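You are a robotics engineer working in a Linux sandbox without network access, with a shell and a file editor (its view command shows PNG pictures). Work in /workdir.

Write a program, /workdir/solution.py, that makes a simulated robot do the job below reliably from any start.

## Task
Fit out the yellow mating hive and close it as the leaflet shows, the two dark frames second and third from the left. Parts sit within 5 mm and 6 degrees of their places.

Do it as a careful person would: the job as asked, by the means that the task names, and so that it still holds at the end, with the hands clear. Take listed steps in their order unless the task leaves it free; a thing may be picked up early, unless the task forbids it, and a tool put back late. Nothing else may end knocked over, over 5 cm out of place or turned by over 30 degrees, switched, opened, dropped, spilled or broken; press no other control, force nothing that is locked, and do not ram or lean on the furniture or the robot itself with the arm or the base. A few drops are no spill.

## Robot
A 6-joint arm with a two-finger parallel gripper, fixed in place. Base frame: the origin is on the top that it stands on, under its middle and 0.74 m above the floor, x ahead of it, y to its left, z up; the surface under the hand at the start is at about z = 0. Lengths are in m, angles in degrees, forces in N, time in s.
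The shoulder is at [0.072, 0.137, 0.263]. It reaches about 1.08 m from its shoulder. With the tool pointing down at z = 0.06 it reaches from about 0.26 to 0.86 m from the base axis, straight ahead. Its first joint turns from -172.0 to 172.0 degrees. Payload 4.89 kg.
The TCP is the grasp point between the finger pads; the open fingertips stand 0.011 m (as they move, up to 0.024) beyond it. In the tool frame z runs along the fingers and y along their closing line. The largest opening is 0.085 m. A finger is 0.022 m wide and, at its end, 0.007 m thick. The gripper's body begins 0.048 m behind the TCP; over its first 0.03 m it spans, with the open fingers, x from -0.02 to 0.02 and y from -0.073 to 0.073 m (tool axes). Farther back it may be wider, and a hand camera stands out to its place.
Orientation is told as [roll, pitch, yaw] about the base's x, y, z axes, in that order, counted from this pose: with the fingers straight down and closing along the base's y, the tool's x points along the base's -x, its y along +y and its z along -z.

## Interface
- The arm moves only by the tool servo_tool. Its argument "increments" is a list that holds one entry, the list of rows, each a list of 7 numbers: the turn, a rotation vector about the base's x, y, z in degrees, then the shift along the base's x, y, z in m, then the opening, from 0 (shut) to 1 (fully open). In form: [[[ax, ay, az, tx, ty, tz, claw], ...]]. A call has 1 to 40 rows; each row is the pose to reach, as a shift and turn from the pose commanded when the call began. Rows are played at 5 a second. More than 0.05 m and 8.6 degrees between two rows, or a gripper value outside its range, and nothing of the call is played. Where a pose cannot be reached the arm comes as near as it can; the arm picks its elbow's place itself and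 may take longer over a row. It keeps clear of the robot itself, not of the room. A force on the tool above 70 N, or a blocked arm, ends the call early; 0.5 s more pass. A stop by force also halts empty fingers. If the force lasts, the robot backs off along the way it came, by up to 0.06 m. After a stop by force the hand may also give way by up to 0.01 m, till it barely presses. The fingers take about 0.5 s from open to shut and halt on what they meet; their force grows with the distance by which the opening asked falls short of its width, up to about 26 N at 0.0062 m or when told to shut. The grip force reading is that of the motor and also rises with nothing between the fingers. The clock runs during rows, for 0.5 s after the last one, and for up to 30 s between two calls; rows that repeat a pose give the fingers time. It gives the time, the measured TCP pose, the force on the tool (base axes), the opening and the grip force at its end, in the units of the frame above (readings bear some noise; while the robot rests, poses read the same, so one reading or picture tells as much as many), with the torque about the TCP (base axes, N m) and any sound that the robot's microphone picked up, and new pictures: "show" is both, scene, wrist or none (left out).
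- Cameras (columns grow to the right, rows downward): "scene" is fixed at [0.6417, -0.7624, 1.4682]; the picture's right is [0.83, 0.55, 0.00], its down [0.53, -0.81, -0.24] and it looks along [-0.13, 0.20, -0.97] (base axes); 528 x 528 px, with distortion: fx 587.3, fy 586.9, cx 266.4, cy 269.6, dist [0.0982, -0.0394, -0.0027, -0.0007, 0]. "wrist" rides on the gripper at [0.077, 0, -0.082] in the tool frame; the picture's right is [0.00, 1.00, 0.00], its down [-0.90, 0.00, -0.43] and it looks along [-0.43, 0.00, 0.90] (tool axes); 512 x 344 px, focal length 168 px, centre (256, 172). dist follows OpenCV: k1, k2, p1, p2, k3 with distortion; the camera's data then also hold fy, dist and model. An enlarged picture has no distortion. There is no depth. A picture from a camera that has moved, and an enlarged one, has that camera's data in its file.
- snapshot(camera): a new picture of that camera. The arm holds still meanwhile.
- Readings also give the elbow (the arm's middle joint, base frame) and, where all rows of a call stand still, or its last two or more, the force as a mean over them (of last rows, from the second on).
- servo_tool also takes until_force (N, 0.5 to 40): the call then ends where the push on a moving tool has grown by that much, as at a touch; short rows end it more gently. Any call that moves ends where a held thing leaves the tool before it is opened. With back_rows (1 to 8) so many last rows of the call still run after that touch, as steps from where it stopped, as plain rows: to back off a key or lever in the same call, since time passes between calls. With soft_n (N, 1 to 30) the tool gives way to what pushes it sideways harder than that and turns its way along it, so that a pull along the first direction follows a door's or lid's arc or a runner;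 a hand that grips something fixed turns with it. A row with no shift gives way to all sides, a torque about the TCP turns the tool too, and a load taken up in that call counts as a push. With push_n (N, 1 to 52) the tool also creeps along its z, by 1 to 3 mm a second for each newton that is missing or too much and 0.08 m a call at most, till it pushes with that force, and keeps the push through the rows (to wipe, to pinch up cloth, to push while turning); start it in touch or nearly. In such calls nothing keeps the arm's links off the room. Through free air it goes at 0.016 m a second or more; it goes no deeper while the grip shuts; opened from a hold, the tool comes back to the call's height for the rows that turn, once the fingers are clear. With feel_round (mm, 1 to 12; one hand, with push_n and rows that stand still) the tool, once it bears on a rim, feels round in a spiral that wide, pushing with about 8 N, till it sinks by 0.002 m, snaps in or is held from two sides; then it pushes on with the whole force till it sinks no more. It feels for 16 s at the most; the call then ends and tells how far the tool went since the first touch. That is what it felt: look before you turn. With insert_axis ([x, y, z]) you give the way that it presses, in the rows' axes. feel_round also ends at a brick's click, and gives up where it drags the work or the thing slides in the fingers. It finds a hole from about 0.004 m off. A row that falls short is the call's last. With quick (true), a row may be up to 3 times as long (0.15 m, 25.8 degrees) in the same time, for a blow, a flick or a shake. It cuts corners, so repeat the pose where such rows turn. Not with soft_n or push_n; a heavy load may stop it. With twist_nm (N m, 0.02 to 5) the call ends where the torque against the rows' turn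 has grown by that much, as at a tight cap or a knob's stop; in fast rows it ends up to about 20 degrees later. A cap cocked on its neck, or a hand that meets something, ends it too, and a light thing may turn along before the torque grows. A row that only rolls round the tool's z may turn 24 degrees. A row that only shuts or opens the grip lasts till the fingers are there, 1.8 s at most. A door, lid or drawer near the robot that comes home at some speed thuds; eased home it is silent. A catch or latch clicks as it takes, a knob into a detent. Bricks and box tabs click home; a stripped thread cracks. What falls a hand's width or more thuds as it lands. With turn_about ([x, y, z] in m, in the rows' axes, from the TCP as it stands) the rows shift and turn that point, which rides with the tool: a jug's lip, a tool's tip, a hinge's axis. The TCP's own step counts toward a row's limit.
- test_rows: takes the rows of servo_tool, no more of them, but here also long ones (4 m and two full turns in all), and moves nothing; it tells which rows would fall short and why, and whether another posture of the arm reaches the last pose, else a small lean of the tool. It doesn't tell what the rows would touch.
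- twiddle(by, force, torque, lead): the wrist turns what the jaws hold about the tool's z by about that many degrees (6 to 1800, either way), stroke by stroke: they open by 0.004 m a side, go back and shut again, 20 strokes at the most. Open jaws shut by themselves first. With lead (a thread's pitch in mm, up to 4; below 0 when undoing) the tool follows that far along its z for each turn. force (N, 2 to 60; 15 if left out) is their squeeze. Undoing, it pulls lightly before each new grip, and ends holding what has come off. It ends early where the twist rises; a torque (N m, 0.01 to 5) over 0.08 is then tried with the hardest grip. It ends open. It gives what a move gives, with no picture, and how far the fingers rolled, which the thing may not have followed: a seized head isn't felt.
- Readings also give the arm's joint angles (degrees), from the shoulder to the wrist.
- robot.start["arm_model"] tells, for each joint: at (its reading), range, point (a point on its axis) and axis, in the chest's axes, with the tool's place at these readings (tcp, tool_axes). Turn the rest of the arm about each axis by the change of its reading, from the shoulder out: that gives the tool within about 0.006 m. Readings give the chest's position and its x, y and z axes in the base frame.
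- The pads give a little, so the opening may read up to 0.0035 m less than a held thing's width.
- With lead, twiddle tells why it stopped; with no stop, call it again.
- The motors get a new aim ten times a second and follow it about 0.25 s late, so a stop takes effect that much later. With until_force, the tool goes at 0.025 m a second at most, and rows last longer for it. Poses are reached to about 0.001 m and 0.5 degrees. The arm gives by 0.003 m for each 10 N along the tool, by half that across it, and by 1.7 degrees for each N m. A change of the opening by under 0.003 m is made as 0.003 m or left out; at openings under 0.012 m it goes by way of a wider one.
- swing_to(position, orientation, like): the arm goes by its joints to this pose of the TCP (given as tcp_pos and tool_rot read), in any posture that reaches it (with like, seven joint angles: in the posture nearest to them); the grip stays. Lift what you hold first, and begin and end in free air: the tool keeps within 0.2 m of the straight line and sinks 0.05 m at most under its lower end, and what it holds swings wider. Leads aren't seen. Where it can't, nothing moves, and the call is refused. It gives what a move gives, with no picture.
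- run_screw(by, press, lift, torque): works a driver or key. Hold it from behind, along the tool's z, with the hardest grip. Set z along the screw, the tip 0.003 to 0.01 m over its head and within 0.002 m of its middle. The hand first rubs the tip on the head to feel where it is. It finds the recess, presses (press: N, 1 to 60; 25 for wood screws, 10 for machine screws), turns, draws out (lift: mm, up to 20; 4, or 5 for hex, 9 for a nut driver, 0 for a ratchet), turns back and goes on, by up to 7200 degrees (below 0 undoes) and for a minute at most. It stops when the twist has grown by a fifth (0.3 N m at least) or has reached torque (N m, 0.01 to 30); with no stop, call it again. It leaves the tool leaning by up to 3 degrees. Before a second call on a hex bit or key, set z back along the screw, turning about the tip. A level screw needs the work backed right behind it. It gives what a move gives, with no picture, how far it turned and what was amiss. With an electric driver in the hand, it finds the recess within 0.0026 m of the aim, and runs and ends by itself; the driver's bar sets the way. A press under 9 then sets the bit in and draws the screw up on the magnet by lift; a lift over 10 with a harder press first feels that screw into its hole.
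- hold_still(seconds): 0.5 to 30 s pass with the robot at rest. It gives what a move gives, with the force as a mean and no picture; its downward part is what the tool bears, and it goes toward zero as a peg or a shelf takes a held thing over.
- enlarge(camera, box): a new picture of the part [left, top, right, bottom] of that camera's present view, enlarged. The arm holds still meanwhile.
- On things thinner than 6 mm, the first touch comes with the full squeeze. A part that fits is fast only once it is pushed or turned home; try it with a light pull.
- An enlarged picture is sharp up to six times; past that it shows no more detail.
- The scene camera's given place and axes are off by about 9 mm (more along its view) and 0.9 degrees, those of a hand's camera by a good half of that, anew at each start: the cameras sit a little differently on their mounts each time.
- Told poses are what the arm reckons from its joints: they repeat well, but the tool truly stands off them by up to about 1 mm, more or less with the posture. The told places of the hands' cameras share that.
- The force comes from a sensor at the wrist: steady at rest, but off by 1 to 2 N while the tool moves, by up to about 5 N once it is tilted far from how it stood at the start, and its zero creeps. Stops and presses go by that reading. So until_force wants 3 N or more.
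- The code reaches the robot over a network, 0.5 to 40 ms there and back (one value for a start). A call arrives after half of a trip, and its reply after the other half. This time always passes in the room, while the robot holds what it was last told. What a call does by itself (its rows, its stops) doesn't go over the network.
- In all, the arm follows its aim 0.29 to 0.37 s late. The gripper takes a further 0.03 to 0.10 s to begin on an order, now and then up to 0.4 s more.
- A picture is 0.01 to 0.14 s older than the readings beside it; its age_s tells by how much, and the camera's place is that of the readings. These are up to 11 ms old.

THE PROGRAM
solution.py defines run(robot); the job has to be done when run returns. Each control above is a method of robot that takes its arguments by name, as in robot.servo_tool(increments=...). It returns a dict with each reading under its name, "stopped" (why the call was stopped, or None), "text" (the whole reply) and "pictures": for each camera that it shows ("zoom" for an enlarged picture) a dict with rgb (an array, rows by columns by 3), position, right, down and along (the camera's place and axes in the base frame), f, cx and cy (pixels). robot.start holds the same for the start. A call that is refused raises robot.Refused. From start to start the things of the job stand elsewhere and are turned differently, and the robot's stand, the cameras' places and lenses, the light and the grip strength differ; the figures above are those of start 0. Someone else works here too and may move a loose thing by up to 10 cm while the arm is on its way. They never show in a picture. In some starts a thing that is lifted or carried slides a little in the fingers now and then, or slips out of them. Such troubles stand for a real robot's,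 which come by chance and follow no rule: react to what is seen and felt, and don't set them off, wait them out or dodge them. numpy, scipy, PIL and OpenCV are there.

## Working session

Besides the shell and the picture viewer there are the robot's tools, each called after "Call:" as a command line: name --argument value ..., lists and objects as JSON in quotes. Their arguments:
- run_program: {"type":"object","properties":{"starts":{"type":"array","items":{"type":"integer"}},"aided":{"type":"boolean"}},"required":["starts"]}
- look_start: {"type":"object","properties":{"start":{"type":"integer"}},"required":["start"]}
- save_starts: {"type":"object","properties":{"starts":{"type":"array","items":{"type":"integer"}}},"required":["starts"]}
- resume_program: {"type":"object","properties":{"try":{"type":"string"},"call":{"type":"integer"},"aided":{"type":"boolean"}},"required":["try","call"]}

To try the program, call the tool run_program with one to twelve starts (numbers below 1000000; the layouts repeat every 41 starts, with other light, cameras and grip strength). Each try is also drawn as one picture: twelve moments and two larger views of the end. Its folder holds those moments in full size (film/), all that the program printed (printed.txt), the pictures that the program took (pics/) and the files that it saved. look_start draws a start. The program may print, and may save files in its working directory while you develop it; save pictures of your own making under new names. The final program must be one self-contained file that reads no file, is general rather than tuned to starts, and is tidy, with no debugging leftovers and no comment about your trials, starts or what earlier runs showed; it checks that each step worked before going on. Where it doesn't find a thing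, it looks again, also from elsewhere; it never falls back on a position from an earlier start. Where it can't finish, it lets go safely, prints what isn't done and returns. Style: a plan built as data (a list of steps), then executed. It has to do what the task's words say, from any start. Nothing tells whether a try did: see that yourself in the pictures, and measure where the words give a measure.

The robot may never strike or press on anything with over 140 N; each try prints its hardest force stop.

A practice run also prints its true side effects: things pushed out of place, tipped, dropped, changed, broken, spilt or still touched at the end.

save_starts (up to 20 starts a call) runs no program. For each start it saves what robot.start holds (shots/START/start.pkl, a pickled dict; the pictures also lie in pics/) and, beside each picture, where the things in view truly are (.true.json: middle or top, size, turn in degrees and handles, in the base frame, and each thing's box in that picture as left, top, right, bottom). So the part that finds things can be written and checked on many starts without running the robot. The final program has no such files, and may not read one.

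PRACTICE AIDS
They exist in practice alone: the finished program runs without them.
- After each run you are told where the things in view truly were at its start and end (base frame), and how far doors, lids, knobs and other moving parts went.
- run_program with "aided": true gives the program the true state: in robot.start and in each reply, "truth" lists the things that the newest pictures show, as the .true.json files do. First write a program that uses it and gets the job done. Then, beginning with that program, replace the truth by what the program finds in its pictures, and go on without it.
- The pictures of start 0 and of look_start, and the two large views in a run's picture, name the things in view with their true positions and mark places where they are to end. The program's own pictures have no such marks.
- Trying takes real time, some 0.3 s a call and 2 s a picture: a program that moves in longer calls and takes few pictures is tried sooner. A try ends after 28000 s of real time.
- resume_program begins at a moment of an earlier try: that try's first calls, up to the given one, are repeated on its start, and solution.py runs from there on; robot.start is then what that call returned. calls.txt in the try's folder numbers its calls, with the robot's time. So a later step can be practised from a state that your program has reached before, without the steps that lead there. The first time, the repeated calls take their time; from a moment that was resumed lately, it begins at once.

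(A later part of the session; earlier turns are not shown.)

```bash
cd /workdir && ls && wc -l src/*.py && cat src/a_head.py src/b_geom.py
```

```text
build.py
dev.py
dv.py
ed.py
ev.sh
exp
lg.sh
lgn.sh
lib.py
m1.py
m10.py
m2.py
m3.py
m4.py
m5.py
m6.py
m7.py
m8.py
m9.py
mfit.py
mk.sh
mock.py
mock2.py
mock2_lib.py
mont.py
pics
rel.sh
resume.py
runs
shots
solution.py
src
start0
t1.py
t10.py
t11.py
t12.py
t13.py
t14.py
t15.py
t16.py
t17.py
t18.py
t19.py
t2.py
t20.py
t21.py
t22.py
t23.py
t24.py
t25.py
t26.py
t27.py
t28.py
t29.py
t3.py
t30.py
t31.py
t32.py
t33.py
t34.py
t35.py
t36.py
t37.py
t38.py
t39.py
t4.py
t40.py
t5.py
t6.py
t7.py
t8.py
t9.py
tmp
v1.py
v2.py
v3.py
v4.py
v5.py
v6.py
v7.py
vw.py
   26 src/a_head.py
  162 src/b_geom.py
   55 src/c_colours.py
  120 src/d_shapes.py
  168 src/e_sight.py
   89 src/f_search.py
  214 src/g_arm.py
  132 src/h_bench.py
  120 src/i_things.py
  216 src/j_find.py
  220 src/k_choose.py
  242 src/l_hands.py
  103 src/m_leaflet.py
   52 src/z_main.py
 1919 total
"""Fit out the mating hive and close it, in the order of the leaflet.

Every part is found with the wrist camera, by matching a solid model to the colours and edges
in the pictures. Grasps are chosen with a model of the arm and hand, and parts are set down by
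feel. PLAN, at the end of the file, lists the steps. Lengths are in m and angles in degrees,
but the solid models are written in mm.
"""
import contextlib
import copy
import itertools
from collections import namedtuple
from functools import cached_property, lru_cache

import cv2
import numpy as np
from scipy.linalg import block_diag
from scipy.ndimage import distance_transform_edt, maximum_filter, minimum_filter
from scipy.spatial import ConvexHull, Delaunay
from scipy.spatial.transform import Rotation, Slerp

MM = 0.001
UP = np.array([0.0, 0.0, 1.0])


class Trouble(Exception):
    """A step did not go as it should."""
# ---------------------------------------------------------------- poses and solids

def shift(x=0.0, y=0.0, z=0.0):
    pose = np.eye(4)
    pose[:3, 3] = x, y, z
    return pose


def turn(axis, degrees):
    i, j = {"x": (1, 2), "y": (2, 0), "z": (0, 1)}[axis]
    c, s = np.cos(np.radians(degrees)), np.sin(np.radians(degrees))
    pose = np.eye(4)
    pose[i, i], pose[i, j], pose[j, i], pose[j, j] = c, -s, s, c
    return pose


def twist(step):
    """The pose made of a shift (the first three numbers) and a rotation vector in radians."""
    pose = shift(*step[:3])
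    pose[:3, :3] = Rotation.from_rotvec(step[3:]).as_matrix()
    return pose


def inverse(pose):
    result = np.eye(4)
    result[:3, :3] = pose[:3, :3].T
    result[:3, 3] = -pose[:3, :3].T @ pose[:3, 3]
    return result


def apply(pose, points):
    return np.asarray(points, float) @ pose[:3, :3].T + pose[:3, 3]


def unit(vectors):
    return vectors / np.maximum(np.linalg.norm(vectors, axis=-1, keepdims=True), 1e-12)


def heading(vector):
    return np.degrees(np.arctan2(vector[1], vector[0]))


def angle_between(a, b):
    return np.degrees(np.arccos(np.clip(unit(np.asarray(a, float)) @ unit(np.asarray(b, float)), -1, 1)))


def rotation_between(a, b):
    """The rotation vector, in degrees about the base's axes, that turns pose a into pose b."""
    return Rotation.from_matrix(b[:3, :3] @ a[:3, :3].T).as_rotvec(degrees=True)


def box(colour, xs, ys, zs):
    return colour, np.array(list(itertools.product(xs, ys, zs)), float)


def prism(colour, axis, span, outline):
    """A convex outline in the two other axes, drawn out along the given one."""
    return colour, np.array([np.insert(np.array(corner, float), "xyz".index(axis), end)
                             for end in span for corner in outline])


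def drum(colour, rings, x=0.0, y=0.0, sides=24):
    """A round solid through (diameter, height) rings."""
    angles = np.arange(sides) * 2 * np.pi / sides
    return colour, np.array([(x + d / 2 * np.cos(a), y + d / 2 * np.sin(a), z) for d, z in rings for a in angles])


def both(low, high):
    """A span and its mirror image."""
    return (low, high), (-high, -low)


class Shape:
    """A union of coloured convex solids."""

    def __init__(self, solids):
        planes, colours, edges, self.first = [], [], [], []
        self.parts, self.solids = solids, [corners * MM for _, corners in solids]
        for (colour, _), corners in zip(solids, self.solids):
            faces = ConvexHull(corners).equations
            faces = faces[np.unique(np.round(faces * [1e3, 1e3, 1e3, 1e5]) + 0.0, axis=0, return_index=True)[1]]
            touches = (np.abs(corners @ faces[:, :3].T + faces[:, 3]) < 1e-6).astype(int)
            edges += [(corners[i], corners[j]) for i, j in np.argwhere(np.triu(touches @ touches.T >= 2, 1))]
            self.first.append(len(colours))
            planes.append(faces)
            colours += [list(COLOURS).index(colour)] * len(faces)
        self.planes, self.colours, self.edges = np.vstack(planes), np.array(colours), np.array(edges)
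        self.owners = np.searchsorted(self.first, np.arange(len(colours)), side="right") - 1
        self.corners = np.vstack(self.solids)
        self.low, self.high = self.corners.min(0), self.corners.max(0)
        self.middle = (self.low + self.high) / 2
        self.radius = np.linalg.norm(self.corners - self.middle, axis=1).max()
        self.wire = np.unique(self.along_edges(0.005, ends=True)[0].round(5), axis=0)
        self.cores = np.array([corners.mean(0) for corners in self.solids])

    def along_edges(self, spacing, ends=False):
        """Points along all edges, with the edges' directions."""
        start, run = self.edges[:, 0], self.edges[:, 1] - self.edges[:, 0]
        counts = np.maximum(1, np.round(np.linalg.norm(run, axis=1) / spacing)).astype(int)
        edge = np.repeat(np.arange(len(run)), counts + ends)
        rank = np.arange(len(edge)) - np.searchsorted(edge, edge)
        share = (rank + (0 if ends else 0.5)) / counts[edge]
        return start[edge] + run[edge] * share[:, None], unit(run[edge])

    def cast(self, origins, rays):
        """How far each ray goes till it meets the shape, and the face that it meets."""
        slope = rays @ self.planes[:, :3].T
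        slope[np.abs(slope) < 1e-9] = 1e-9
        reach = -(origins @ self.planes[:, :3].T + self.planes[:, 3]) / slope
        entries = np.where(slope < 0, reach, -np.inf)
        enter = np.maximum.reduceat(entries, self.first, axis=1)
        leave = np.minimum.reduceat(np.where(slope > 0, reach, np.inf), self.first, axis=1)
        enter[(enter > leave) | (enter <= 0)] = np.inf
        return enter.min(1), np.where(self.owners == enter.argmin(1)[:, None], entries, -np.inf).argmax(1)

    def outline(self, origin, spacing):
        """The edges that show from `origin`: points, the way across, and the colour on each side (-1 beyond)."""
        points, directions = self.along_edges(spacing)
        ranges = np.linalg.norm(points - origin, axis=1)
        across = unit(np.cross(points - origin, directions))
        shows, adjoins, faces = True, False, []
        for side in (-8e-5, 8e-5):
            reach, face = self.cast(origin, unit(points + side * across - origin))
            in_plane = np.abs((points * self.planes[face, :3]).sum(1) + self.planes[face, 3]) < 2e-5
            here = in_plane & (np.abs(reach - ranges) < 0.002)
            shows, adjoins = shows & (here | (reach > ranges)), adjoins | here
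            faces.append(np.where(np.isfinite(reach), face, -1))
        faces = np.column_stack(faces)
        colours = np.where(faces < 0, -1, self.colours[faces])
        smooth = (colours[:, 0] == colours[:, 1]) & (self.planes[faces, :3].prod(1).sum(1) > 0.88)
        keep = shows & adjoins & ~smooth
        return points[keep], across[keep], colours[keep]

    def distance(self, points):
        """A lower bound on each point's distance from the shape, negative inside it."""
        heights = points @ self.planes[:, :3].T + self.planes[:, 3]
        return np.maximum.reduceat(heights, self.first, axis=1).min(1)


def joined(bodies):
    """One shape made of several (shape, pose) bodies."""
    return Shape([(colour, apply(pose, corners * MM) / MM) for shape, pose in bodies for colour, corners in shape.parts])


def gap(shape_a, pose_a, shape_b, pose_b, enough=0.02):
    """The clearance between two shapes, counted up to `enough`."""
    least = enough
    relative = inverse(pose_b) @ pose_a
    corners = apply(relative, shape_a.corners)
    if (corners.min(0) > shape_b.high + enough).any() or (corners.max(0) < shape_b.low - enough).any():
        return least
    for points, shape in ((apply(relative, shape_a.wire), shape_b), (apply(inverse(relative), shape_b.wire), shape_a)):
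        near = ((points > shape.low - enough) & (points < shape.high + enough)).all(1)
        if near.any():
            least = min(least, shape.distance(points[near]).min())
    return least


def overlap(shape_a, pose_a, shape_b, pose_b):
    """Whether two shapes run into each other by more than errors of sight account for."""
    return (gap(shape_a, pose_a, shape_b, pose_b, MM) < -0.0045
            or shape_b.distance(apply(inverse(pose_b) @ pose_a, shape_a.cores)).min() < -0.003)
```

```bash
cd /workdir && cat src/l_hands.py
```

```text
# ---------------------------------------------------------------- taking and setting down

TOUCH = 4.0
NUDGES = [(0, 0), (0, 0), (2.5, 0), (-2.5, 0), (0, 2), (0, -2), (5, 0), (-5, 0)]  # mm, across and along the closing line


def go_to(bench, tool):
    joints = joints_for(tool)
    if joints is None or not bench.travel(joints):
        raise Trouble("no free way was found for the arm")


def holds(bench, width):
    return max(width - 0.005, 0.001) < bench.arm.width < width + 0.003


def take(bench, thing, transfer):
    """Look once more from just above, reach in by feel, shut the fingers and lift."""
    arm, grip, planned = bench.arm, transfer.grip, thing.pose
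    arm.opening = transfer.opening
    thing.tried_grips.append((planned @ grip.pose)[:3, 2])
    go_to(bench, backed_off(planned @ grip.pose)[-1])
    if not recognise(bench, thing, [bench.picture(thing.corners(0.03))]):
        raise Trouble(f"the {thing.name} is not where it was")
    distance, angle = thing.error(planned)
    if distance > 0.006 or angle > 6:
        thing.tried_grips.pop()
        raise Trouble(f"the {thing.name} has moved")
    tool = nearest_twin(thing, thing.pose, planned) @ grip.pose
    if arm.follow(backed_off(tool)[::-4], 0.022, until_force=TOUCH) and np.linalg.norm((arm.pose - tool)[:3, 3]) > 0.003:
        raise Trouble(f"the hand met something on its way to the {thing.name}")
    arm.set_fingers(0)
    if not holds(bench, grip.width):
        raise Trouble(f"the fingers missed the {thing.name}")
    bench.load, bench.load_pose, bench.load_width = thing, inverse(grip.pose), grip.width
    if arm.move(shift(z=transfer.rise) @ arm.pose, 0.022, until_force=12) or not holds(bench, grip.width):
        raise Trouble(f"the {thing.name} did not come up")


def nearest_twin(thing, pose, like):
    """The pose, turned as near to `like` as the thing's symmetry allows."""
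    if thing.kind.turns > 2:
        return pose @ turn("z", heading((inverse(pose) @ like)[:3, 0]))
    return min(thing.twins(pose), key=lambda twin: np.linalg.norm(rotation_between(twin, like)))


def study_load(bench, views):
    """See how the part sits between the fingers, where it may have slid down."""
    tool, load = bench.arm.pose, bench.load
    best, *slid = [fit(load.shape, shift(z=-slide) @ tool @ bench.load_pose, views, (0.3, 0.3, 0.6, 0.1, 0.1, 0.1), 0.002,
                       bench.bodies()) for slide in (0, 0.004, 0.008)]
    best = preferred(best, best_of(slid), 1.1)
    if best.quality > 0.3 * load.kind.plain:
        bench.load_pose = inverse(tool) @ best.pose


def line_up(bench, spot):
    """Hold the load over the spot, and see both in the same pictures."""
    arm, load = bench.arm, bench.load
    for _ in range(4):
        hover = spot.poses()[0] @ inverse(bench.load_pose)
        go_to(bench, vantage(bench, hover, spot.base))
        here = apply(arm.pose @ bench.load_pose, load.shape.corners)
        views = [bench.picture(np.vstack([here, apply(spot.goal, load.shape.corners)]))]
        if spot.base is not None:
            views.append(bench.picture(bench.hive.corners(0.01)))
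        study_load(bench, views)
        if spot.base is not None:
            if not recognise(bench, bench.hive, views):
                raise Trouble("the hive is not where it was")
            if spot.base is not bench.hive:
                spot.base.pose = judge(bench, spot.base, spot.base.pose, views, 0.002).pose
        better = spot.poses()[0] @ inverse(bench.load_pose)
        if np.linalg.norm((better - hover)[:3, 3]) < 0.006 and np.linalg.norm(rotation_between(better, hover)) < 4:
            return
    raise Trouble(f"the {load.name} could not be lined up")


def vantage(bench, hover, base):
    """The hover pose, or one beside it if the load would hide the hive."""
    if base is None or bench.load.shape.radius < 0.1 or joints_for(hover) is None:
        return hover
    room, rim = Room(bench.bodies()), apply(bench.hive.pose, HIVE.wire[HIVE.wire[:, 2] > 0.09][::5])
    options = [shift(*apply(turn("z", azimuth), (aside, 0, 0.05))) @ hover
               for aside in (0.12, 0.16, 0.2, 0.25) for azimuth in range(0, 360, 30)]
    options.sort(key=lambda tool: np.linalg.norm((tool - hover)[:3, 3]) - min(bench.sight_of(rim, tool), 0.7) / 2)
    return next((tool for tool in options if joints_for(tool) is not None
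                 and np.abs(joints_for(tool) - joints_for(hover)).max() < 60
                 and room.lets_turn(bench.arm.joints[0], joints_for(tool)[0])
                 and room.clearance(joints_for(tool), bench.carried()) > 0.02), hover)


def set_down(bench, transfer, nudges=NUDGES):
    """Lower the load by feel till it sits on its spot; where it catches, lift it and line it up anew."""
    arm, thing, spot = bench.arm, bench.load, transfer.spot
    for nudge in nudges:
        line_up(bench, spot)
        grip = Grip(inverse(bench.load_pose), bench.load_width, 0)
        cost, drop = place_cost(bench, Room(bench.bodies()), grip, spot)
        if cost == np.inf and np.linalg.norm((grip.pose - transfer.grip.pose)[:3, 3]) > 0.003:
            raise Trouble(f"the {thing.name} has shifted too far in the hand")
        drop = drop if cost < np.inf else transfer.drop
        tools = [pose @ grip.pose for pose in spot.poses(drop)]
        aside = apply(turn("z", heading(tools[-1][:3, 1]) - 90), (*nudge, 0)) * MM
        tools = [shift(*aside) @ tool for tool in tools[:-1]] + [shift(*aside / 2) @ tools[-1]]
        if np.linalg.norm((arm.pose - tools[0])[:3, 3]) > 0.012:
            go_to(bench, tools[0])
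        stopped = (arm.follow([*tools[:-1], shift(z=0.006) @ tools[-1]], 0.012, until_force=TOUCH)
                   or arm.move(shift(z=0 if drop else -0.003) @ tools[-1], 0.006, until_force=TOUCH))
        if not holds(bench, bench.load_width):
            raise Trouble(f"the {thing.name} slipped out")
        if not stopped or arm.pose[2, 3] - tools[-1][2, 3] < 0.003:
            let_go(bench)
            thing.pose = spot.goal
            return
        arm.follow([tool for tool in tools[::-1] if tool[2, 3] > arm.pose[2, 3]] or tools[:1], 0.03)
    raise Trouble(f"the {thing.name} would not go into its place")


def let_go(bench):
    arm = bench.arm
    bench.load.pose, bench.load = arm.pose @ bench.load_pose, None
    arm.set_fingers(bench.load_width + LET_GO)
    back_away(bench)


def back_away(bench):
    """Draw the hand back along its fingers, or upward where that is out of reach."""
    arm = bench.arm
    ways = [backed_off(arm.pose)[-1], shift(z=STAND_OFF) @ arm.pose, shift(z=STAND_OFF / 2) @ arm.pose]
    arm.move(next((tool for tool in ways if joints_for(tool) is not None), arm.pose), 0.025, until_force=8)


def put_aside(bench):
    """Set the load down where it came from or at another safe place; failing that, lower it by feel where it is."""
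    arm, thing = bench.arm, bench.load
    room, grip = Room(bench.bodies()), Grip(inverse(bench.load_pose), bench.load_width, 0)
    came_from_ground = apply(thing.pose, thing.shape.corners)[:, 2].min() < thing.kind.floor + 0.015
    spots = [Spot(None, thing.pose, [(0, 0, 100)])] * came_from_ground + rests(bench, thing)
    spots += free_spots(bench, thing, thing.kind.lying, 2)
    rated = ((spot, *place_cost(bench, room, grip, spot)) for spot in spots)
    for spot, cost, drop in itertools.islice((option for option in rated if option[1] < 6), 3):
        with contextlib.suppress(Trouble):
            return set_down(bench, Transfer(cost, grip, None, None, spot, drop), NUDGES[:2])
        if not holds(bench, bench.load_width):
            return None
    arm.move(shift(z=-apply(arm.pose @ bench.load_pose, thing.shape.corners)[:, 2].min()) @ arm.pose, 0.015, until_force=TOUCH)
    return let_go(bench)


def recover(bench):
    """After trouble: put down what is still held, note where it fell if it is not, and get the hand clear."""
    arm = bench.arm
    if bench.load is not None and holds(bench, bench.load_width):
        put_aside(bench)
    if bench.load is not None:
        thing, pose = bench.load, arm.pose @ bench.load_pose
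        thing.pose, bench.load = shift(z=thing.kind.floor - apply(pose, thing.shape.corners)[:, 2].min()) @ pose, None
    elif arm.opening < arm.width:
        arm.set_fingers(arm.width + LET_GO)
    if Room(bench.bodies()).clearance(arm.joints, bench.carried()) < 0.02:
        back_away(bench)


def sits_well(bench, thing, tolerance):
    """Check in the pictures that a part that was let go is on its spot, within so many mm and degrees."""
    spot, views = thing.spot, [bench.picture(thing.corners(0.03))]
    for last in (False, True):
        match = judge(bench, thing, spot.goal, views, 0.004, level=True)
        thing.pose = match.pose
        distance, angle = thing.error(spot.goal)
        if match.quality > (0.4 if last else 0.65) and distance < tolerance * MM and angle < tolerance + 1:
            return True
        if not last:
            views += bench.look_at(np.vstack([thing.corners(), bench.hive.corners()]), 2, bench.things, views)
            recognise(bench, bench.hive, views[1:])
    return False


def look_hive_over(bench):
    """A feeder or crown board that has been knocked out of its place counts as loose again, with what it holds."""
    views = locate(bench, bench.hive, 3)
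    for taker in [thing for thing in bench.riders(bench.hive) if thing.name in TAKERS][:1]:
        if recognise(bench, taker, views, span=0.04):
            distance, angle = taker.error(taker.spot.goal)
            if distance < 0.005 and angle < 5:
                bench.seat(taker)
            else:
                print(f"The {taker.name} has been knocked out of its place.")
                bench.unseat([thing for thing in bench.called if taker in (thing, thing.spot.base)])


def advance(bench, thing, tolerance):
    """Make one move that brings a part nearer to its spot, and seat it once it is there."""
    if thing.error(thing.spot.goal)[0] < 0.006 and sits_well(bench, thing, tolerance):
        bench.seat(thing)
        return
    carried, transfer = next_transfer(bench, thing, thing.spot)
    if carried is not thing:
        locate(bench, carried)
    take(bench, carried, transfer)
    set_down(bench, transfer)
    if carried is thing and transfer.spot.way is thing.spot.way and sits_well(bench, thing, 4):
        bench.seat(thing)


def fit_in(bench):
    """Bring the parts that are due to their spots, trying again after trouble."""
    troubles, tries = [], itertools.count()
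    while bench.due():
        if next(tries) == 12:
            raise Trouble(f"the {bench.due()[0].name} does not stay in its place")
        try:
            if troubles:
                look_hive_over(bench)
                look_round(bench, bench.due()[-1])
            for thing in bench.due()[::-1]:
                locate(bench, thing, 2 + (thing.shape is SLIDE))
            advance(bench, bench.due()[0], min(6, 4 + len(troubles)))
        except Trouble as trouble:
            recover(bench)
            troubles.append(str(trouble))
            if troubles.count(str(trouble)) == 4:
                raise
            print(f"Trying again: {trouble}.")


def install(bench, name, base, *place):
    """Bring the handiest part of that name to its place."""
    spot = Spot(bench.first(base), *place)
    loose = [thing for thing in bench.loose() if thing.name == name]
    costs = [getattr(len(loose) > 1 and best_transfer(bench, one, one.pose, [spot]), "cost", np.inf) for one in loose]
    bench.called.append(loose[np.argmin(costs)])
    bench.called[-1].spot = spot
    fit_in(bench)


def inspect(bench):
    look_hive_over(bench)
    fit_in(bench)
```

```bash
cd /workdir && cat src/c_colours.py src/d_shapes.py src/e_sight.py src/f_search.py
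```

```text
# ---------------------------------------------------------------- colours

# Each colour: how much it scatters, and its RGB values from shade to full light.
COLOURS = {
    "table": (1.0, [(82, 70, 52), (222, 205, 181)]),
    "white": (1.0, [(71, 70, 60), (252, 250, 236), (255, 255, 255)]),
    "black": (1.2, [(0, 0, 0), (45, 48, 48)]),
    "dark": (1.0, [(26, 16, 2), (50, 35, 12), (84, 65, 37), (110, 90, 62)]),
    "brown": (1.2, [(58, 35, 3), (95, 60, 18), (145, 100, 50)]),
    "comb": (1.0, [(31, 16, 0), (73, 51, 13)]),
    "pale": (1.3, [(62, 45, 6), (108, 80, 24), (143, 112, 52), (170, 145, 97), (250, 220, 158)]),
    "cork": (1.2, [(127, 95, 43), (153, 120, 68), (180, 140, 81), (203, 157, 90)]),
    "wax": (1.6, [(71, 55, 3), (132, 105, 17), (173, 143, 50)]),
    "yellow": (1.5, [(82, 58, 1), (140, 108, 6), (190, 152, 20), (230, 192, 48)]),
    "orange": (1.8, [(48, 22, 0), (135, 86, 9), (209, 133, 19), (250, 170, 35)]),
    "red": (3.5, [(80, 14, 2), (148, 39, 21), (173, 54, 40), (186, 91, 86)]),
    "green": (1.5, [(0, 10, 0), (0, 27, 4), (28, 69, 27), (74, 132, 86)]),
    "pine": (1.3, [(12, 30, 5), (33, 64, 38), (53, 90, 66), (102, 127, 112)]),
    "blue": (1.3, [(28, 33, 30), (70, 76, 76), (146, 161, 168), (181, 197, 203)]),
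    "cloth": (3.0, [(20, 59, 83), (62, 110, 143), (96, 152, 194)]),
}
TABLE_TINT = np.array([167, 155, 136])
COLOUR_AXES = np.array([[0, 1, 0], [0, 1, -1], [1, -1, 0]]) / np.array([[14.0], [6.0], [4.0]])


def likeness(rgb):
    """How like each of the colours each RGB value is, from 0 to 1."""
    seen = (rgb @ COLOUR_AXES.T).astype(np.float32)
    result = np.zeros((len(seen), len(COLOURS)), np.float32)
    for number, (scatter, shades) in enumerate(COLOURS.values()):
        shades = (shades @ COLOUR_AXES.T).astype(np.float32)
        for start, run in zip(shades, np.diff(shades, axis=0)):
            miss = seen - start - np.clip((seen - start) @ run / (run @ run), 0, 1)[:, None] * run
            result[:, number] = np.maximum(result[:, number], (1 + (miss ** 2).sum(1) / (3 * scatter ** 2)) ** -2.5)
    return result


def white_balance(rgb):
    """The gains that give the commonest light tint in a sample of pixels the colour of the table."""
    light = rgb[(rgb[:, 1] > 115) & (rgb.max(1) < 250) & (rgb.min(1) > 60)]
    wanted = np.log(TABLE_TINT / light)
    wanted -= wanted[:, [1]]
    trials = np.array([(r, 0, b) for r, b in itertools.product(np.arange(-0.12, 0.12, 0.006), repeat=2)])
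    votes = [np.exp(-((wanted - trial) ** 2).sum(1) / 0.02 ** 2).sum() + 1 for trial in trials]
    return np.exp(trials[np.argmax(votes * np.exp(-(trials ** 2).sum(1) / 0.14 ** 2))])


def make_palette(gains):
    """For 64 levels of red, green and blue: the chance that a pixel shows each of the colours."""
    levels = np.arange(64) * 4 + 1.5
    like = likeness(np.stack(np.meshgrid(levels, levels, levels, indexing="ij"), -1).reshape(-1, 3) * gains)
    second, best = np.sort(like, axis=1)[:, -2:, None].transpose(1, 0, 2)
    return like / (like + 0.5 * np.where(like == best, second, best) + 0.02)


# ---------------------------------------------------------------- what the things look like

NOTCHES = [-97.1 + 31.06 * i for i in range(5)]
EXCLUDER_NOTCH, FEEDER_X, ENTRANCE_X = 56.1, 90.0, -35.0
FLOOR_Z, RIM_Z, SPACER_Z, LEDGE_Z = 12.0, 98.0, 104.3, 110.6
BIG_HOLE_X, SMALL_HOLE_X = 90.0, -50.6


def hive_solids():
    """The hive body: x runs to the right for someone who faces the entrance, y away from them."""
    solids = [box("pale", (-125, 125), (-62.4, 62.4), (0, FLOOR_Z)),
              box("pale", (ENTRANCE_X - 50, ENTRANCE_X + 50), (-100, -62.4), (0, FLOOR_Z))]
    stops = [-113] + [x + side for x in NOTCHES for side in (-8.8, 8.8)]
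    stops += [EXCLUDER_NOTCH - 6.8, EXCLUDER_NOTCH + 6.8, 113]
    for sign in (-1, 1):
        wall = sign * 52.1, sign * 62.4
        solids.append(box("yellow", (-115, 115), wall, (FLOOR_Z, RIM_Z)))
        solids.append(box("yellow", (sign * 115, sign * 125), (-62.4, 62.4), (FLOOR_Z, LEDGE_Z)))
        lip = [(121.1, LEDGE_Z), (125, LEDGE_Z), (125, 117.8), (123.9, 117.8), (121.1, 114)]
        solids.append(prism("yellow", "y", (-62.4, 62.4), [(sign * x, z) for x, z in lip]))
        post = [(58.5, RIM_Z), (62.4, RIM_Z), (62.4, 117.8), (61.5, 117.8), (58.5, 114)]
        solids += [prism("yellow", "x", xs, [(sign * y, z) for y, z in post]) for xs in both(110, 121.1)]
        for a, b in zip(stops[::2], stops[1::2]):
            solids.append(prism("pale", "y", wall, [(a, RIM_Z), (b, RIM_Z), (b, 101), (b - 3, SPACER_Z),
                                                    (a + 3, SPACER_Z), (a, 101)]))
        guide = [(25.8, FLOOR_Z), (32.1, FLOOR_Z), (32.1, 48.3), (28.3, 48.3), (25.8, 45.5)]
        solids.append(prism("pale", "y", (-73.5, -62.4), [(ENTRANCE_X + sign * x, z) for x, z in guide]))
        solids.append(prism("pale", "x", (ENTRANCE_X + sign * 19, ENTRANCE_X + sign * 25.8),
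                            [(-73.5, FLOOR_Z), (-69.4, FLOOR_Z), (-69.4, 45.5), (-72, 48.3), (-73.5, 48.3)]))
    colour, disc = drum("cloth", [(40, -62.9), (40, -62.4)], 60.2, 53, sides=16)
    return solids + [(colour, disc[:, [0, 2, 1]])]


def sheet_solids():
    """The leaflet's sheet, in strips; it leans back by 30 degrees."""
    face = np.linspace((-96.8, 2.8), (53.3, 265.4), 4)
    return [prism("white", "x", (-210, 210), [a, b, b + (2.9, -1.6), a + (2.9, -1.6)]) for a, b in zip(face, face[1:])]


RACK_NOTCHES = [-112.5 + 45 * i for i in range(6)]


def rack_solids():
    solids = [box("dark", (-149, 149), (-249, 71), (0, 8))]
    for ys in both(51.5, 62):
        solids.append(box("dark", (-134, 134), ys, (79, 92)))
        solids += [box("dark", (x - 13.5, x + 13.5), ys, (92, 99)) for x in range(-90, 91, 45)]
        solids += [box("dark", xs, ys, (8, 99)) for xs in both(120, 134)]
    return solids


HIVE = Shape(hive_solids())
SHEET = Shape(sheet_solids())
LEAFLET = Shape(sheet_solids() + [box("white", (-210, 210), (-95, 96), (0, 4))]
                + [prism("white", "x", xs, [(-93, 4), (96, 4), (26, 213)]) for xs in both(124, 127)])
RACK = Shape(rack_solids())
TRAY = Shape([box("dark", (-149, 149), (-159.6, 159.6), (0, 8)), drum("dark", [(26, 8), (26, 53.5)], 35.5, 119, 16),
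              drum("black", [(13, 53.5), (13, 53.6)], 35.5, 119, 16)]
             + [box("dark", (16, 75), (25 + a, 25 + b), (8, 25)) for a, b in both(3, 8.8)])
BASIN = Shape([box("white", (-140, 140), (-105, 105), (0, 5)), drum("cloth", [(150, 5), (130, 50)], sides=8)]
              + [box("white", (-145, 145), ys, (5, 98)) for ys in both(105, 111)]
              + [box("white", xs, (-105, 105), (5, 98)) for xs in both(140, 146)])
STAND = Shape([box("black", (-140, 153), (-217, 137), (65, 100)), drum("black", [(260, 0), (260, 70)], sides=12),
               drum("black", [(180, 100), (150, 330)], 60, 0, 12)])
POST = Shape([drum("black", [(52, 100), (52, 1100)], -88, -170, 12)])
FIXTURES = [(POST, np.eye(4)), (STAND, np.eye(4))]
UPPER_LIMB = Shape([drum("white", [(120, -490), (120, 65)], 0, 138, 8), box("black", (-60, 60), (0, 205), (-485, -365))])
SLIDE = Shape([box("red", (-25, 25), (-4.8, 0), (9.4, 50)), box("red", (-7.5, 7.5), (-27.7, -4.8), (34.3, 50))]
              + [prism("red", "y", (-4.8, 0), [(k * 6, 9.4), (k * 25, 9.4), (k * 25, 1.5), (k * 23.5, 0), (k * 6, 0)])
                 for k in (-1, 1)])
FEEDER = Shape([box("green", (-20.5, 20.5), (-50, 50), (0, 3)), box("green", (-17.5, 17.5), (-5, 5), (3, 96))]
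               + [box("green", xs, (-50, 50), (3, 60)) for xs in both(17.5, 20.5)]
               + [box("green", (-17.5, 17.5), ys, (3, 60)) for ys in both(47, 50)])
CANDY = Shape([box("white", (-14.2, 14.2), (-16.7, 16.7), (0, 89.7))])
EXCLUDER = Shape([box("blue", (-6, 6), (-60, 60), (82, 94)), box("blue", (-1.5, 1.5), (-50, 50), (0, 82))])
PALE_FRAME = Shape([box("pale", (-8, 8), (-60, 60), (76, 88)), box("pale", (-6, 6), (-49, 49), (0, 6)),
                    box("wax", (-3, 3), (-43, 43), (6, 76))] + [box("pale", (-6, 6), ys, (6, 76)) for ys in both(43, 49)])
DARK_FRAME = Shape([box("brown", (-8, 8), (-60, 60), (76, 88)), box("comb", (-6, 6), (-49, 49), (0, 76))])
CROWN = Shape([box("pale", (-120, 120), (-57.5, 57.5), (0, 8)), box("brown", (-20, 34), (-8, 8), (8, 22)),
               drum("dark", [(24, -0.05), (24, 8.05)], BIG_HOLE_X, sides=16),
               drum("dark", [(14, -0.05), (14, 8.05)], SMALL_HOLE_X, sides=16)])
CORK = Shape([drum("cork", [(32, 6), (32, 19.5), (29.5, 21)]), drum("cork", [(21, 0), (22, 6)])])
CAGE = Shape([drum("orange", [(22, 44), (22, 56.5), (19, 58)]), drum("orange", [(12, 0), (12, 44)], sides=16)])
ROOF = Shape([box("pine", (-134, 134), (-71.5, 71.5), (42, 47)), box("pale", (-93, 93), (-9, 9), (47, 62))]
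             + [box("pine", xs, (-71.5, 71.5), (0, 42)) for xs in both(129, 134)]
             + [box("pine", (-129, 129), ys, (0, 42)) for ys in both(66.5, 71.5)])

FULL_OPENING = 0.085


def fingertip(opening):
    """How far the fingertips stand beyond the TCP: they swing forward as they shut."""
    return np.sqrt(0.0571 ** 2 - (opening / 2 - 0.005) ** 2) - 0.0323


@lru_cache(maxsize=None)
def hand_shape(opening_mm):
    half, tip = opening_mm / 2, fingertip(opening_mm * MM) / MM
    solids = [box("black", (-30, 30), (-38, 38), (-100, -64)), drum("black", [(80, -150), (80, -100)], sides=12),
              box("black", (40, 100), (-45, 45), (-120, -80))]
    for sign in (-1, 1):
        for width, outline in (
                (11, [(half, tip), (half + 7, tip), (half + 8, tip - 37.5), (half, tip - 37.5)]),
                (11, [(half + 7, tip - 6), (half + 12.8, tip - 6), (half + 12.8, tip - 22), (half + 7, tip - 22)]),
                (11, [(half + 7, tip - 22), (half + 12.8, tip - 22), (half + 30, tip - 48), (half + 1, tip - 50)]),
                (19.5, [(half + 2, tip - 41), (half + 14, tip - 41), (20, -82), (6, -76)]),
                (14, [(half + 29, tip - 48), (half + 16, tip - 52), (30, -92), (66 + half / 6, -92), (66 + half / 6, -70)])):
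            solids.append(prism("black", "x", (-width, width), [(sign * y, z) for y, z in outline]))
    return Shape(solids)


def hand(opening):
    return hand_shape(round(opening / MM))


PAD_FACE = [(-11, -26.9), (11, -26.9), (11, 8.6), (9, 10.6), (-9, 10.6), (-11, 8.6)]
OPEN_PADS = Shape([prism(colour, "y", ys, PAD_FACE) for colour, span in (("black", (42.65, 43.9)), ("blue", (43.9, 50.1)))
                   for ys in both(*span)])


# ---------------------------------------------------------------- matching solids to pictures

class Camera:
    """What is learnt about the wrist camera: how it sits on its mount, and its colour cast."""

    AS_MOUNTED = np.diag(np.array([6 * MM] * 3 + [0.008] * 3) ** -2.0)

    def __init__(self, picture):
        self.size, self.focal = np.array(picture["rgb"].shape[1::-1]), picture["f"]
        self.correction, self.certainty, self.palette = np.zeros(6), self.AS_MOUNTED, None

    def balance(self, views):
        """Learn the colour cast from the table top in these views."""
        ground = np.array([(r * np.cos(a), r * np.sin(a), 0) for r in np.arange(0.3, 0.95, 0.015)
                           for a in np.radians(np.arange(-80, 30, 1.5))])
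        samples = [view.sample(view.project(ground)[None], 1)[0, view.frames(view.project(ground))] for view in views]
        self.palette = make_palette(white_balance(np.vstack(samples)))

    def chances(self, rgb, colours):
        """The chance that each pixel shows the colour of that number."""
        code = np.clip(rgb, 0, 255).astype(np.int32) >> 2
        return self.palette[code[..., 0] << 12 | code[..., 1] << 6 | code[..., 2], colours]


class View:
    """A picture, with the place it was taken from and the hand (and its load) in the foreground."""

    def __init__(self, picture, camera, foreground):
        self.camera, self.foreground, self.rgb = camera, foreground, picture["rgb"]
        self.focal, self.centre = picture["f"], np.array([picture["cx"], picture["cy"]]) - 0.5
        self.size = np.array(self.rgb.shape[1::-1])
        self.mount = shift(*picture["position"])
        axes = np.column_stack([picture[axis] for axis in ("right", "down", "along")])
        self.mount[:3, :3] = Rotation.from_matrix(axes).as_matrix()
        self.blurs = {}

    @property
    def pose(self):
        return self.mount @ twist(self.camera.correction)

    def in_front_of(self, shape):
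        return [body for body in self.foreground if body[0] is not shape]

    def project(self, points):
        local = apply(inverse(self.pose), points)
        return self.centre + self.focal * local[..., :2] / np.maximum(local[..., 2:], 1e-4)

    def frames(self, pixels, margin=3):
        return ((pixels > margin) & (pixels < self.size - 1 - margin)).all(-1)

    @cached_property
    def free_range(self):
        """For blocks of 8 by 8 pixels: how far the view is free of the foreground."""
        columns, rows = np.meshgrid(*(np.arange(0, size, 8) + 3.5 for size in self.size))
        rays = unit(np.column_stack([(np.column_stack([columns.ravel(), rows.ravel()]) - self.centre) / self.focal,
                                     np.ones(rows.size)]))
        eyes = [(shape, inverse(pose) @ self.pose) for shape, pose in self.foreground]
        ranges = np.min([shape.cast(eye[:3, 3], rays @ eye[:3, :3].T)[0] for shape, eye in eyes], axis=0)
        return minimum_filter(ranges.reshape(rows.shape), 3)

    def shows(self, points, pixels):
        blocks = pixels.clip(0, self.size - 1).astype(int) // 8
        ranges = np.linalg.norm(points - self.mount[:3, 3], axis=-1)
        return self.frames(pixels) & (ranges < self.free_range[blocks[..., 1], blocks[..., 0]])

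    def sample(self, pixels, blur):
        blur = round(max(blur, 0.6), 1)
        if blur not in self.blurs:
            self.blurs[blur] = cv2.GaussianBlur(self.rgb.astype(np.float32), (0, 0), blur)
        return cv2.remap(self.blurs[blur], pixels.astype(np.float32), None, cv2.INTER_CUBIC,
                         borderMode=cv2.BORDER_REPLICATE)


def unhidden(points, origin, bodies):
    """Which of the points show from `origin` past the (shape, pose) bodies."""
    free = np.ones(len(points), bool)
    ranges = np.linalg.norm(points - origin, axis=1)
    rays = unit(points - origin)
    for shape, pose in bodies:
        middle = apply(pose, shape.middle) - origin
        near = free & (np.linalg.norm(np.cross(rays, middle), axis=1) < shape.radius)
        if near.any():
            free[near] = shape.cast(apply(inverse(pose), origin), rays[near] @ pose[:3, :3])[0] > ranges[near] - MM
    return free


def visible_edges(view, shape, pose, others):
    origin = view.pose[:3, 3]
    pixel = np.linalg.norm(apply(pose, shape.middle) - origin) / view.focal
    points, across, colours = shape.outline(apply(inverse(pose), origin), max(4 * pixel, shape.radius / 40))
    keep = view.frames(view.project(apply(pose, points)))
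    keep[keep] = unhidden(apply(pose, points[keep]), origin, view.in_front_of(shape) + others)
    return points[keep], across[keep], colours[keep]


def seek_edges(view, pixels, normals, colours, width):
    """Along each normal: how far off an edge between the expected colours lies, how sure that is, and how well lit."""
    step = max(0.5, width / 4)
    offsets = step * np.arange(-14, 15)
    lines = pixels[:, None] + offsets[:, None] * normals[:, None]
    aside = 1.5 * step * normals[:, None, ::-1] * [1, -1]
    profile = sum(view.sample(lines + k * aside, 0.7 * step) for k in (-1, 0, 1)) / 3
    slope = np.linalg.norm(profile[:, 2:] - profile[:, :-2], axis=2)
    before, here, after = slope[:, 2:-4], slope[:, 3:-3], slope[:, 4:-2]
    at = offsets[4:-4] + step * np.clip(0.5 * (before - after) / np.minimum(before - 2 * here + after, -1e-6), -1, 1)
    strength = np.where((here > before) & (here >= after), here ** 2 / (here ** 2 + 7 ** 2), 0)
    reach = int(np.clip(round(2 / step), 2, 4))
    agreement = 1.0
    for side, seen in enumerate((profile[:, 4 - reach:25 - reach], profile[:, 4 + reach:25 + reach])):
        chance = view.camera.chances(seen, colours[:, [side]].clip(0) + (colours[:, [side]] < 0) * colours[:, [1 - side]])
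        agreement = agreement * np.where(colours[:, [side]] < 0, 1 - 0.75 * chance, 0.05 + 0.95 * chance)
    weights = strength * agreement * np.exp(-0.5 * (at / width) ** 2)
    light = np.clip((profile[:, 14 - reach:15 + reach].max((1, 2)) - 45) / 70, 0.08, 1)
    return (weights * at).sum(1) / (weights.sum(1) + 1e-9), weights.max(1), light


Match = namedtuple("Match", "pose quality")


def fit(shape, pose, views, leeway, reach, others=(), pivot=None, calibrate=False):
    """Move the shape till its edges lie on those in the views.

    `leeway` is how far it may be off, in three shifts (mm) and three turns along and about the axes
    of `pivot`; `reach` is how far edges are first looked for. With `calibrate`, the camera's mount
    is fitted too.
    """
    camera, others = views[0].camera, list(others)
    pivot = shift(*apply(pose, shape.middle)) if pivot is None else pivot
    axes, hinge = pivot[:3, :3], apply(inverse(pose), pivot[:3, 3])
    prior = block_diag(np.diag(np.multiply(leeway, [MM] * 3 + [np.radians(1)] * 3) ** -2.0),
                       camera.certainty * (1 if calibrate else 1e10))
    moved = np.zeros(12)
    widths = list(np.geomspace(reach, 0.4 * MM, 2 + int(2.5 * np.log(reach / (0.4 * MM))))) + [0.4 * MM]
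    for round_, width in enumerate([reach] + widths):
        if round_ % 3 == 0:
            edges = [visible_edges(view, shape, pose, others) for view in views]
        middle = apply(pose, hinge)
        normal, pull, scores = prior.copy(), -prior @ moved, [np.zeros((0, 2))]
        for view, (points, across, colours) in zip(views, edges):
            if len(points) < 4:
                continue
            points, across = apply(pose, points), across @ pose[:3, :3].T
            eye = view.pose
            pixel = np.linalg.norm(points - eye[:3, 3], axis=1).mean() / view.focal
            pixels = view.project(points)
            motion = (view.project(points + 1e-5 * across) - pixels) / 1e-5
            tangent = view.project(points + 1e-5 * np.cross(across, unit(points - eye[:3, 3]))) - pixels
            normals = unit(tangent[:, ::-1] * [1, -1])
            gain = (motion * normals).sum(1)
            normals, gain = normals * np.sign(gain)[:, None], np.abs(gain)
            offsets, sure, light = seek_edges(view, pixels, normals, colours, max(width / pixel, 1.2))
            rows = np.hstack([across @ axes, np.cross(points - middle, across) @ axes,
                              -across @ eye[:3, :3], -np.cross(points - eye[:3, 3], across) @ eye[:3, :3]])
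            noise = (0.6 * pixel) ** 2 + (0.3 * MM) ** 2 + (0.5 * width) ** 2
            weights = sure / (sure + 0.2) * min(1, 60 / len(points)) / noise
            normal += rows.T @ (rows * weights[:, None])
            pull += rows.T @ (weights * offsets / gain)
            scores.append(np.column_stack([sure * light, light])[colours[:, 0] != colours[:, 1]])
        step = np.linalg.solve(normal, pull)
        moved += step
        pose = shift(*middle) @ twist(np.concatenate([axes @ step[:3], axes @ step[3:6]])) @ shift(*-middle) @ pose
        if calibrate:
            camera.correction = camera.correction + step[6:]
            camera.certainty = np.linalg.inv(np.linalg.inv(normal)[6:, 6:])
    found, expected = np.vstack(scores).sum(0)
    return Match(pose, found / (expected + 5))


# ---------------------------------------------------------------- searching the table top

def resting(shape, attitude):
    """The pose of a shape in that attitude, with its middle over the origin and its foot at z = 0."""
    middle = apply(attitude, shape.middle)
    return shift(-middle[0], -middle[1], -apply(attitude, shape.corners)[:, 2].min()) @ attitude


def template(shape, pose, cell):
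    """Weighted points that should show a colour, and points round the outline that should not."""
    count = int(shape.radius / cell) + 3
    grid = np.mgrid[-count:count + 1, -count:count + 1, 2:3].reshape(3, -1).T * [cell, cell, shape.radius]
    eyes = [shift(*apply(pose, shape.middle)) @ turn("z", azimuth) @ turn("x", lean)
            for azimuth, lean in [(0, 0)] + [(azimuth, 30) for azimuth in range(0, 360, 60)]]
    surface = []
    for eye in eyes:
        local = inverse(pose) @ eye
        reach, face = shape.cast(apply(local, grid), np.tile(-local[:3, 2], (len(grid), 1)))
        hit = np.isfinite(reach)
        surface.append(np.column_stack([apply(eye, grid[hit]) - reach[hit, None] * eye[:3, 2], shape.colours[face[hit]]]))
    top, around = surface[0], apply(eyes[0], grid)[:, :2]
    apart = np.linalg.norm(around[:, None] - top[:, :2], axis=2)
    ring = (apart.min(1) > 1.2 * cell) & (apart.min(1) < 2.6 * cell)
    outside = np.column_stack([around[ring], top[apart[ring].argmin(1), 2:]])
    inside = top[apart[ring].min(0) < 3.7 * cell]
    groups = [np.random.default_rng(0).permutation(group)[:120] for group in (np.vstack(surface), inside, outside)]
    weights = [np.full(len(group), weight / len(group)) for group, weight in zip(groups, (0.5, 0.5, -0.7))]
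    return np.vstack(groups)[:, :3], np.vstack(groups)[:, 3].astype(int), np.concatenate(weights)


def colour_slice(views, xs, ys, height, colour):
    """The chance of a colour at each point of a level plane, as a mean over the views."""
    plane = np.stack(np.broadcast_arrays(xs[:, None], ys, height), axis=-1)
    total, count = 0.0, 0.8
    for view in views:
        pixels = view.project(plane).clip(-9, 9999)
        shows = view.shows(plane, pixels)
        total, count = total + shows * view.camera.chances(view.sample(pixels, 0.7), colour), count + shows
    return (total / count).astype(np.float32)


def search(shape, attitudes, views, centre, span, floors, most):
    """The likeliest poses of a shape that rests at one of the heights `floors`, within `span` of `centre`."""
    cell = np.clip(shape.radius / 13, 0.0025, 0.012)
    inner, margin = int(span / cell), int(shape.radius / cell) + 5
    xs, ys = (middle + cell * np.arange(-inner - margin, inner + margin + 1) for middle in centre[:2])
    layer = lru_cache(None)(lambda level, colour: colour_slice(views, xs, ys, floors[0] + level * 2 * cell, colour))
    stances = [resting(shape, attitude) for attitude in attitudes]
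    templates = [(pose, *template(shape, pose, cell)) for pose in stances]
    found = []
    for (pose, points, colours, weights), floor in itertools.product(templates, floors):
        layers = [weight * layer(level, colour) for level, colour, weight
                  in zip(np.round((points[:, 2] + floor - floors[0]) / (2 * cell)), colours, weights)]
        yaws = np.arange(0, 360, 8)
        scores = np.zeros((len(yaws), 2 * inner + 1, 2 * inner + 1), np.float32)
        for score, yaw in zip(scores, yaws):
            for image, (i, j) in zip(layers, np.round(apply(turn("z", yaw), points)[:, :2] / cell).astype(int) + margin):
                score += image[i:i + 2 * inner + 1, j:j + 2 * inner + 1]
        peaks = np.argwhere((scores == maximum_filter(scores, (7, 9, 9), mode=("wrap", "nearest", "nearest"))) & (scores > 0.06))
        found += [(scores[k, i, j], shift(xs[i + margin], ys[j + margin], floor) @ turn("z", yaws[k]) @ pose)
                  for k, i, j in peaks]
    poses = []
    for _, pose in sorted(found, key=lambda item: -item[0]):
        if len(poses) < most and all(misfit(shape, pose, other) > 1.7 * cell for other in poses):
            poses.append(pose)
    return poses


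def misfit(shape, pose, other):
    """How far the shape in one pose sticks out of itself in the other; none for a turn that it is alike in."""
    return shape.distance(apply(inverse(other) @ pose, shape.corners)).max()


def cover(shape, pose, views, others=()):
    """How far the surface of a shape has its own colours in the views, from 0 to 1."""
    chances = [np.zeros(3)]
    for view in views:
        eye = view.pose[:3, 3]
        aims = np.random.default_rng(0).uniform(shape.low, shape.high, (150, 3))
        rays = unit(aims - apply(inverse(pose), eye))
        reach, face = shape.cast(apply(inverse(pose), eye), rays)
        hit = np.isfinite(reach)
        points, colours = eye + reach[hit, None] * rays[hit] @ pose[:3, :3].T, shape.colours[face[hit]]
        keep = view.frames(view.project(points)) & unhidden(points, eye, view.in_front_of(shape) + list(others))
        if keep.any():
            chances.append(view.camera.chances(view.sample(view.project(points[keep])[None], 0.7)[0], colours[keep]))
    return np.concatenate(chances).mean()
```

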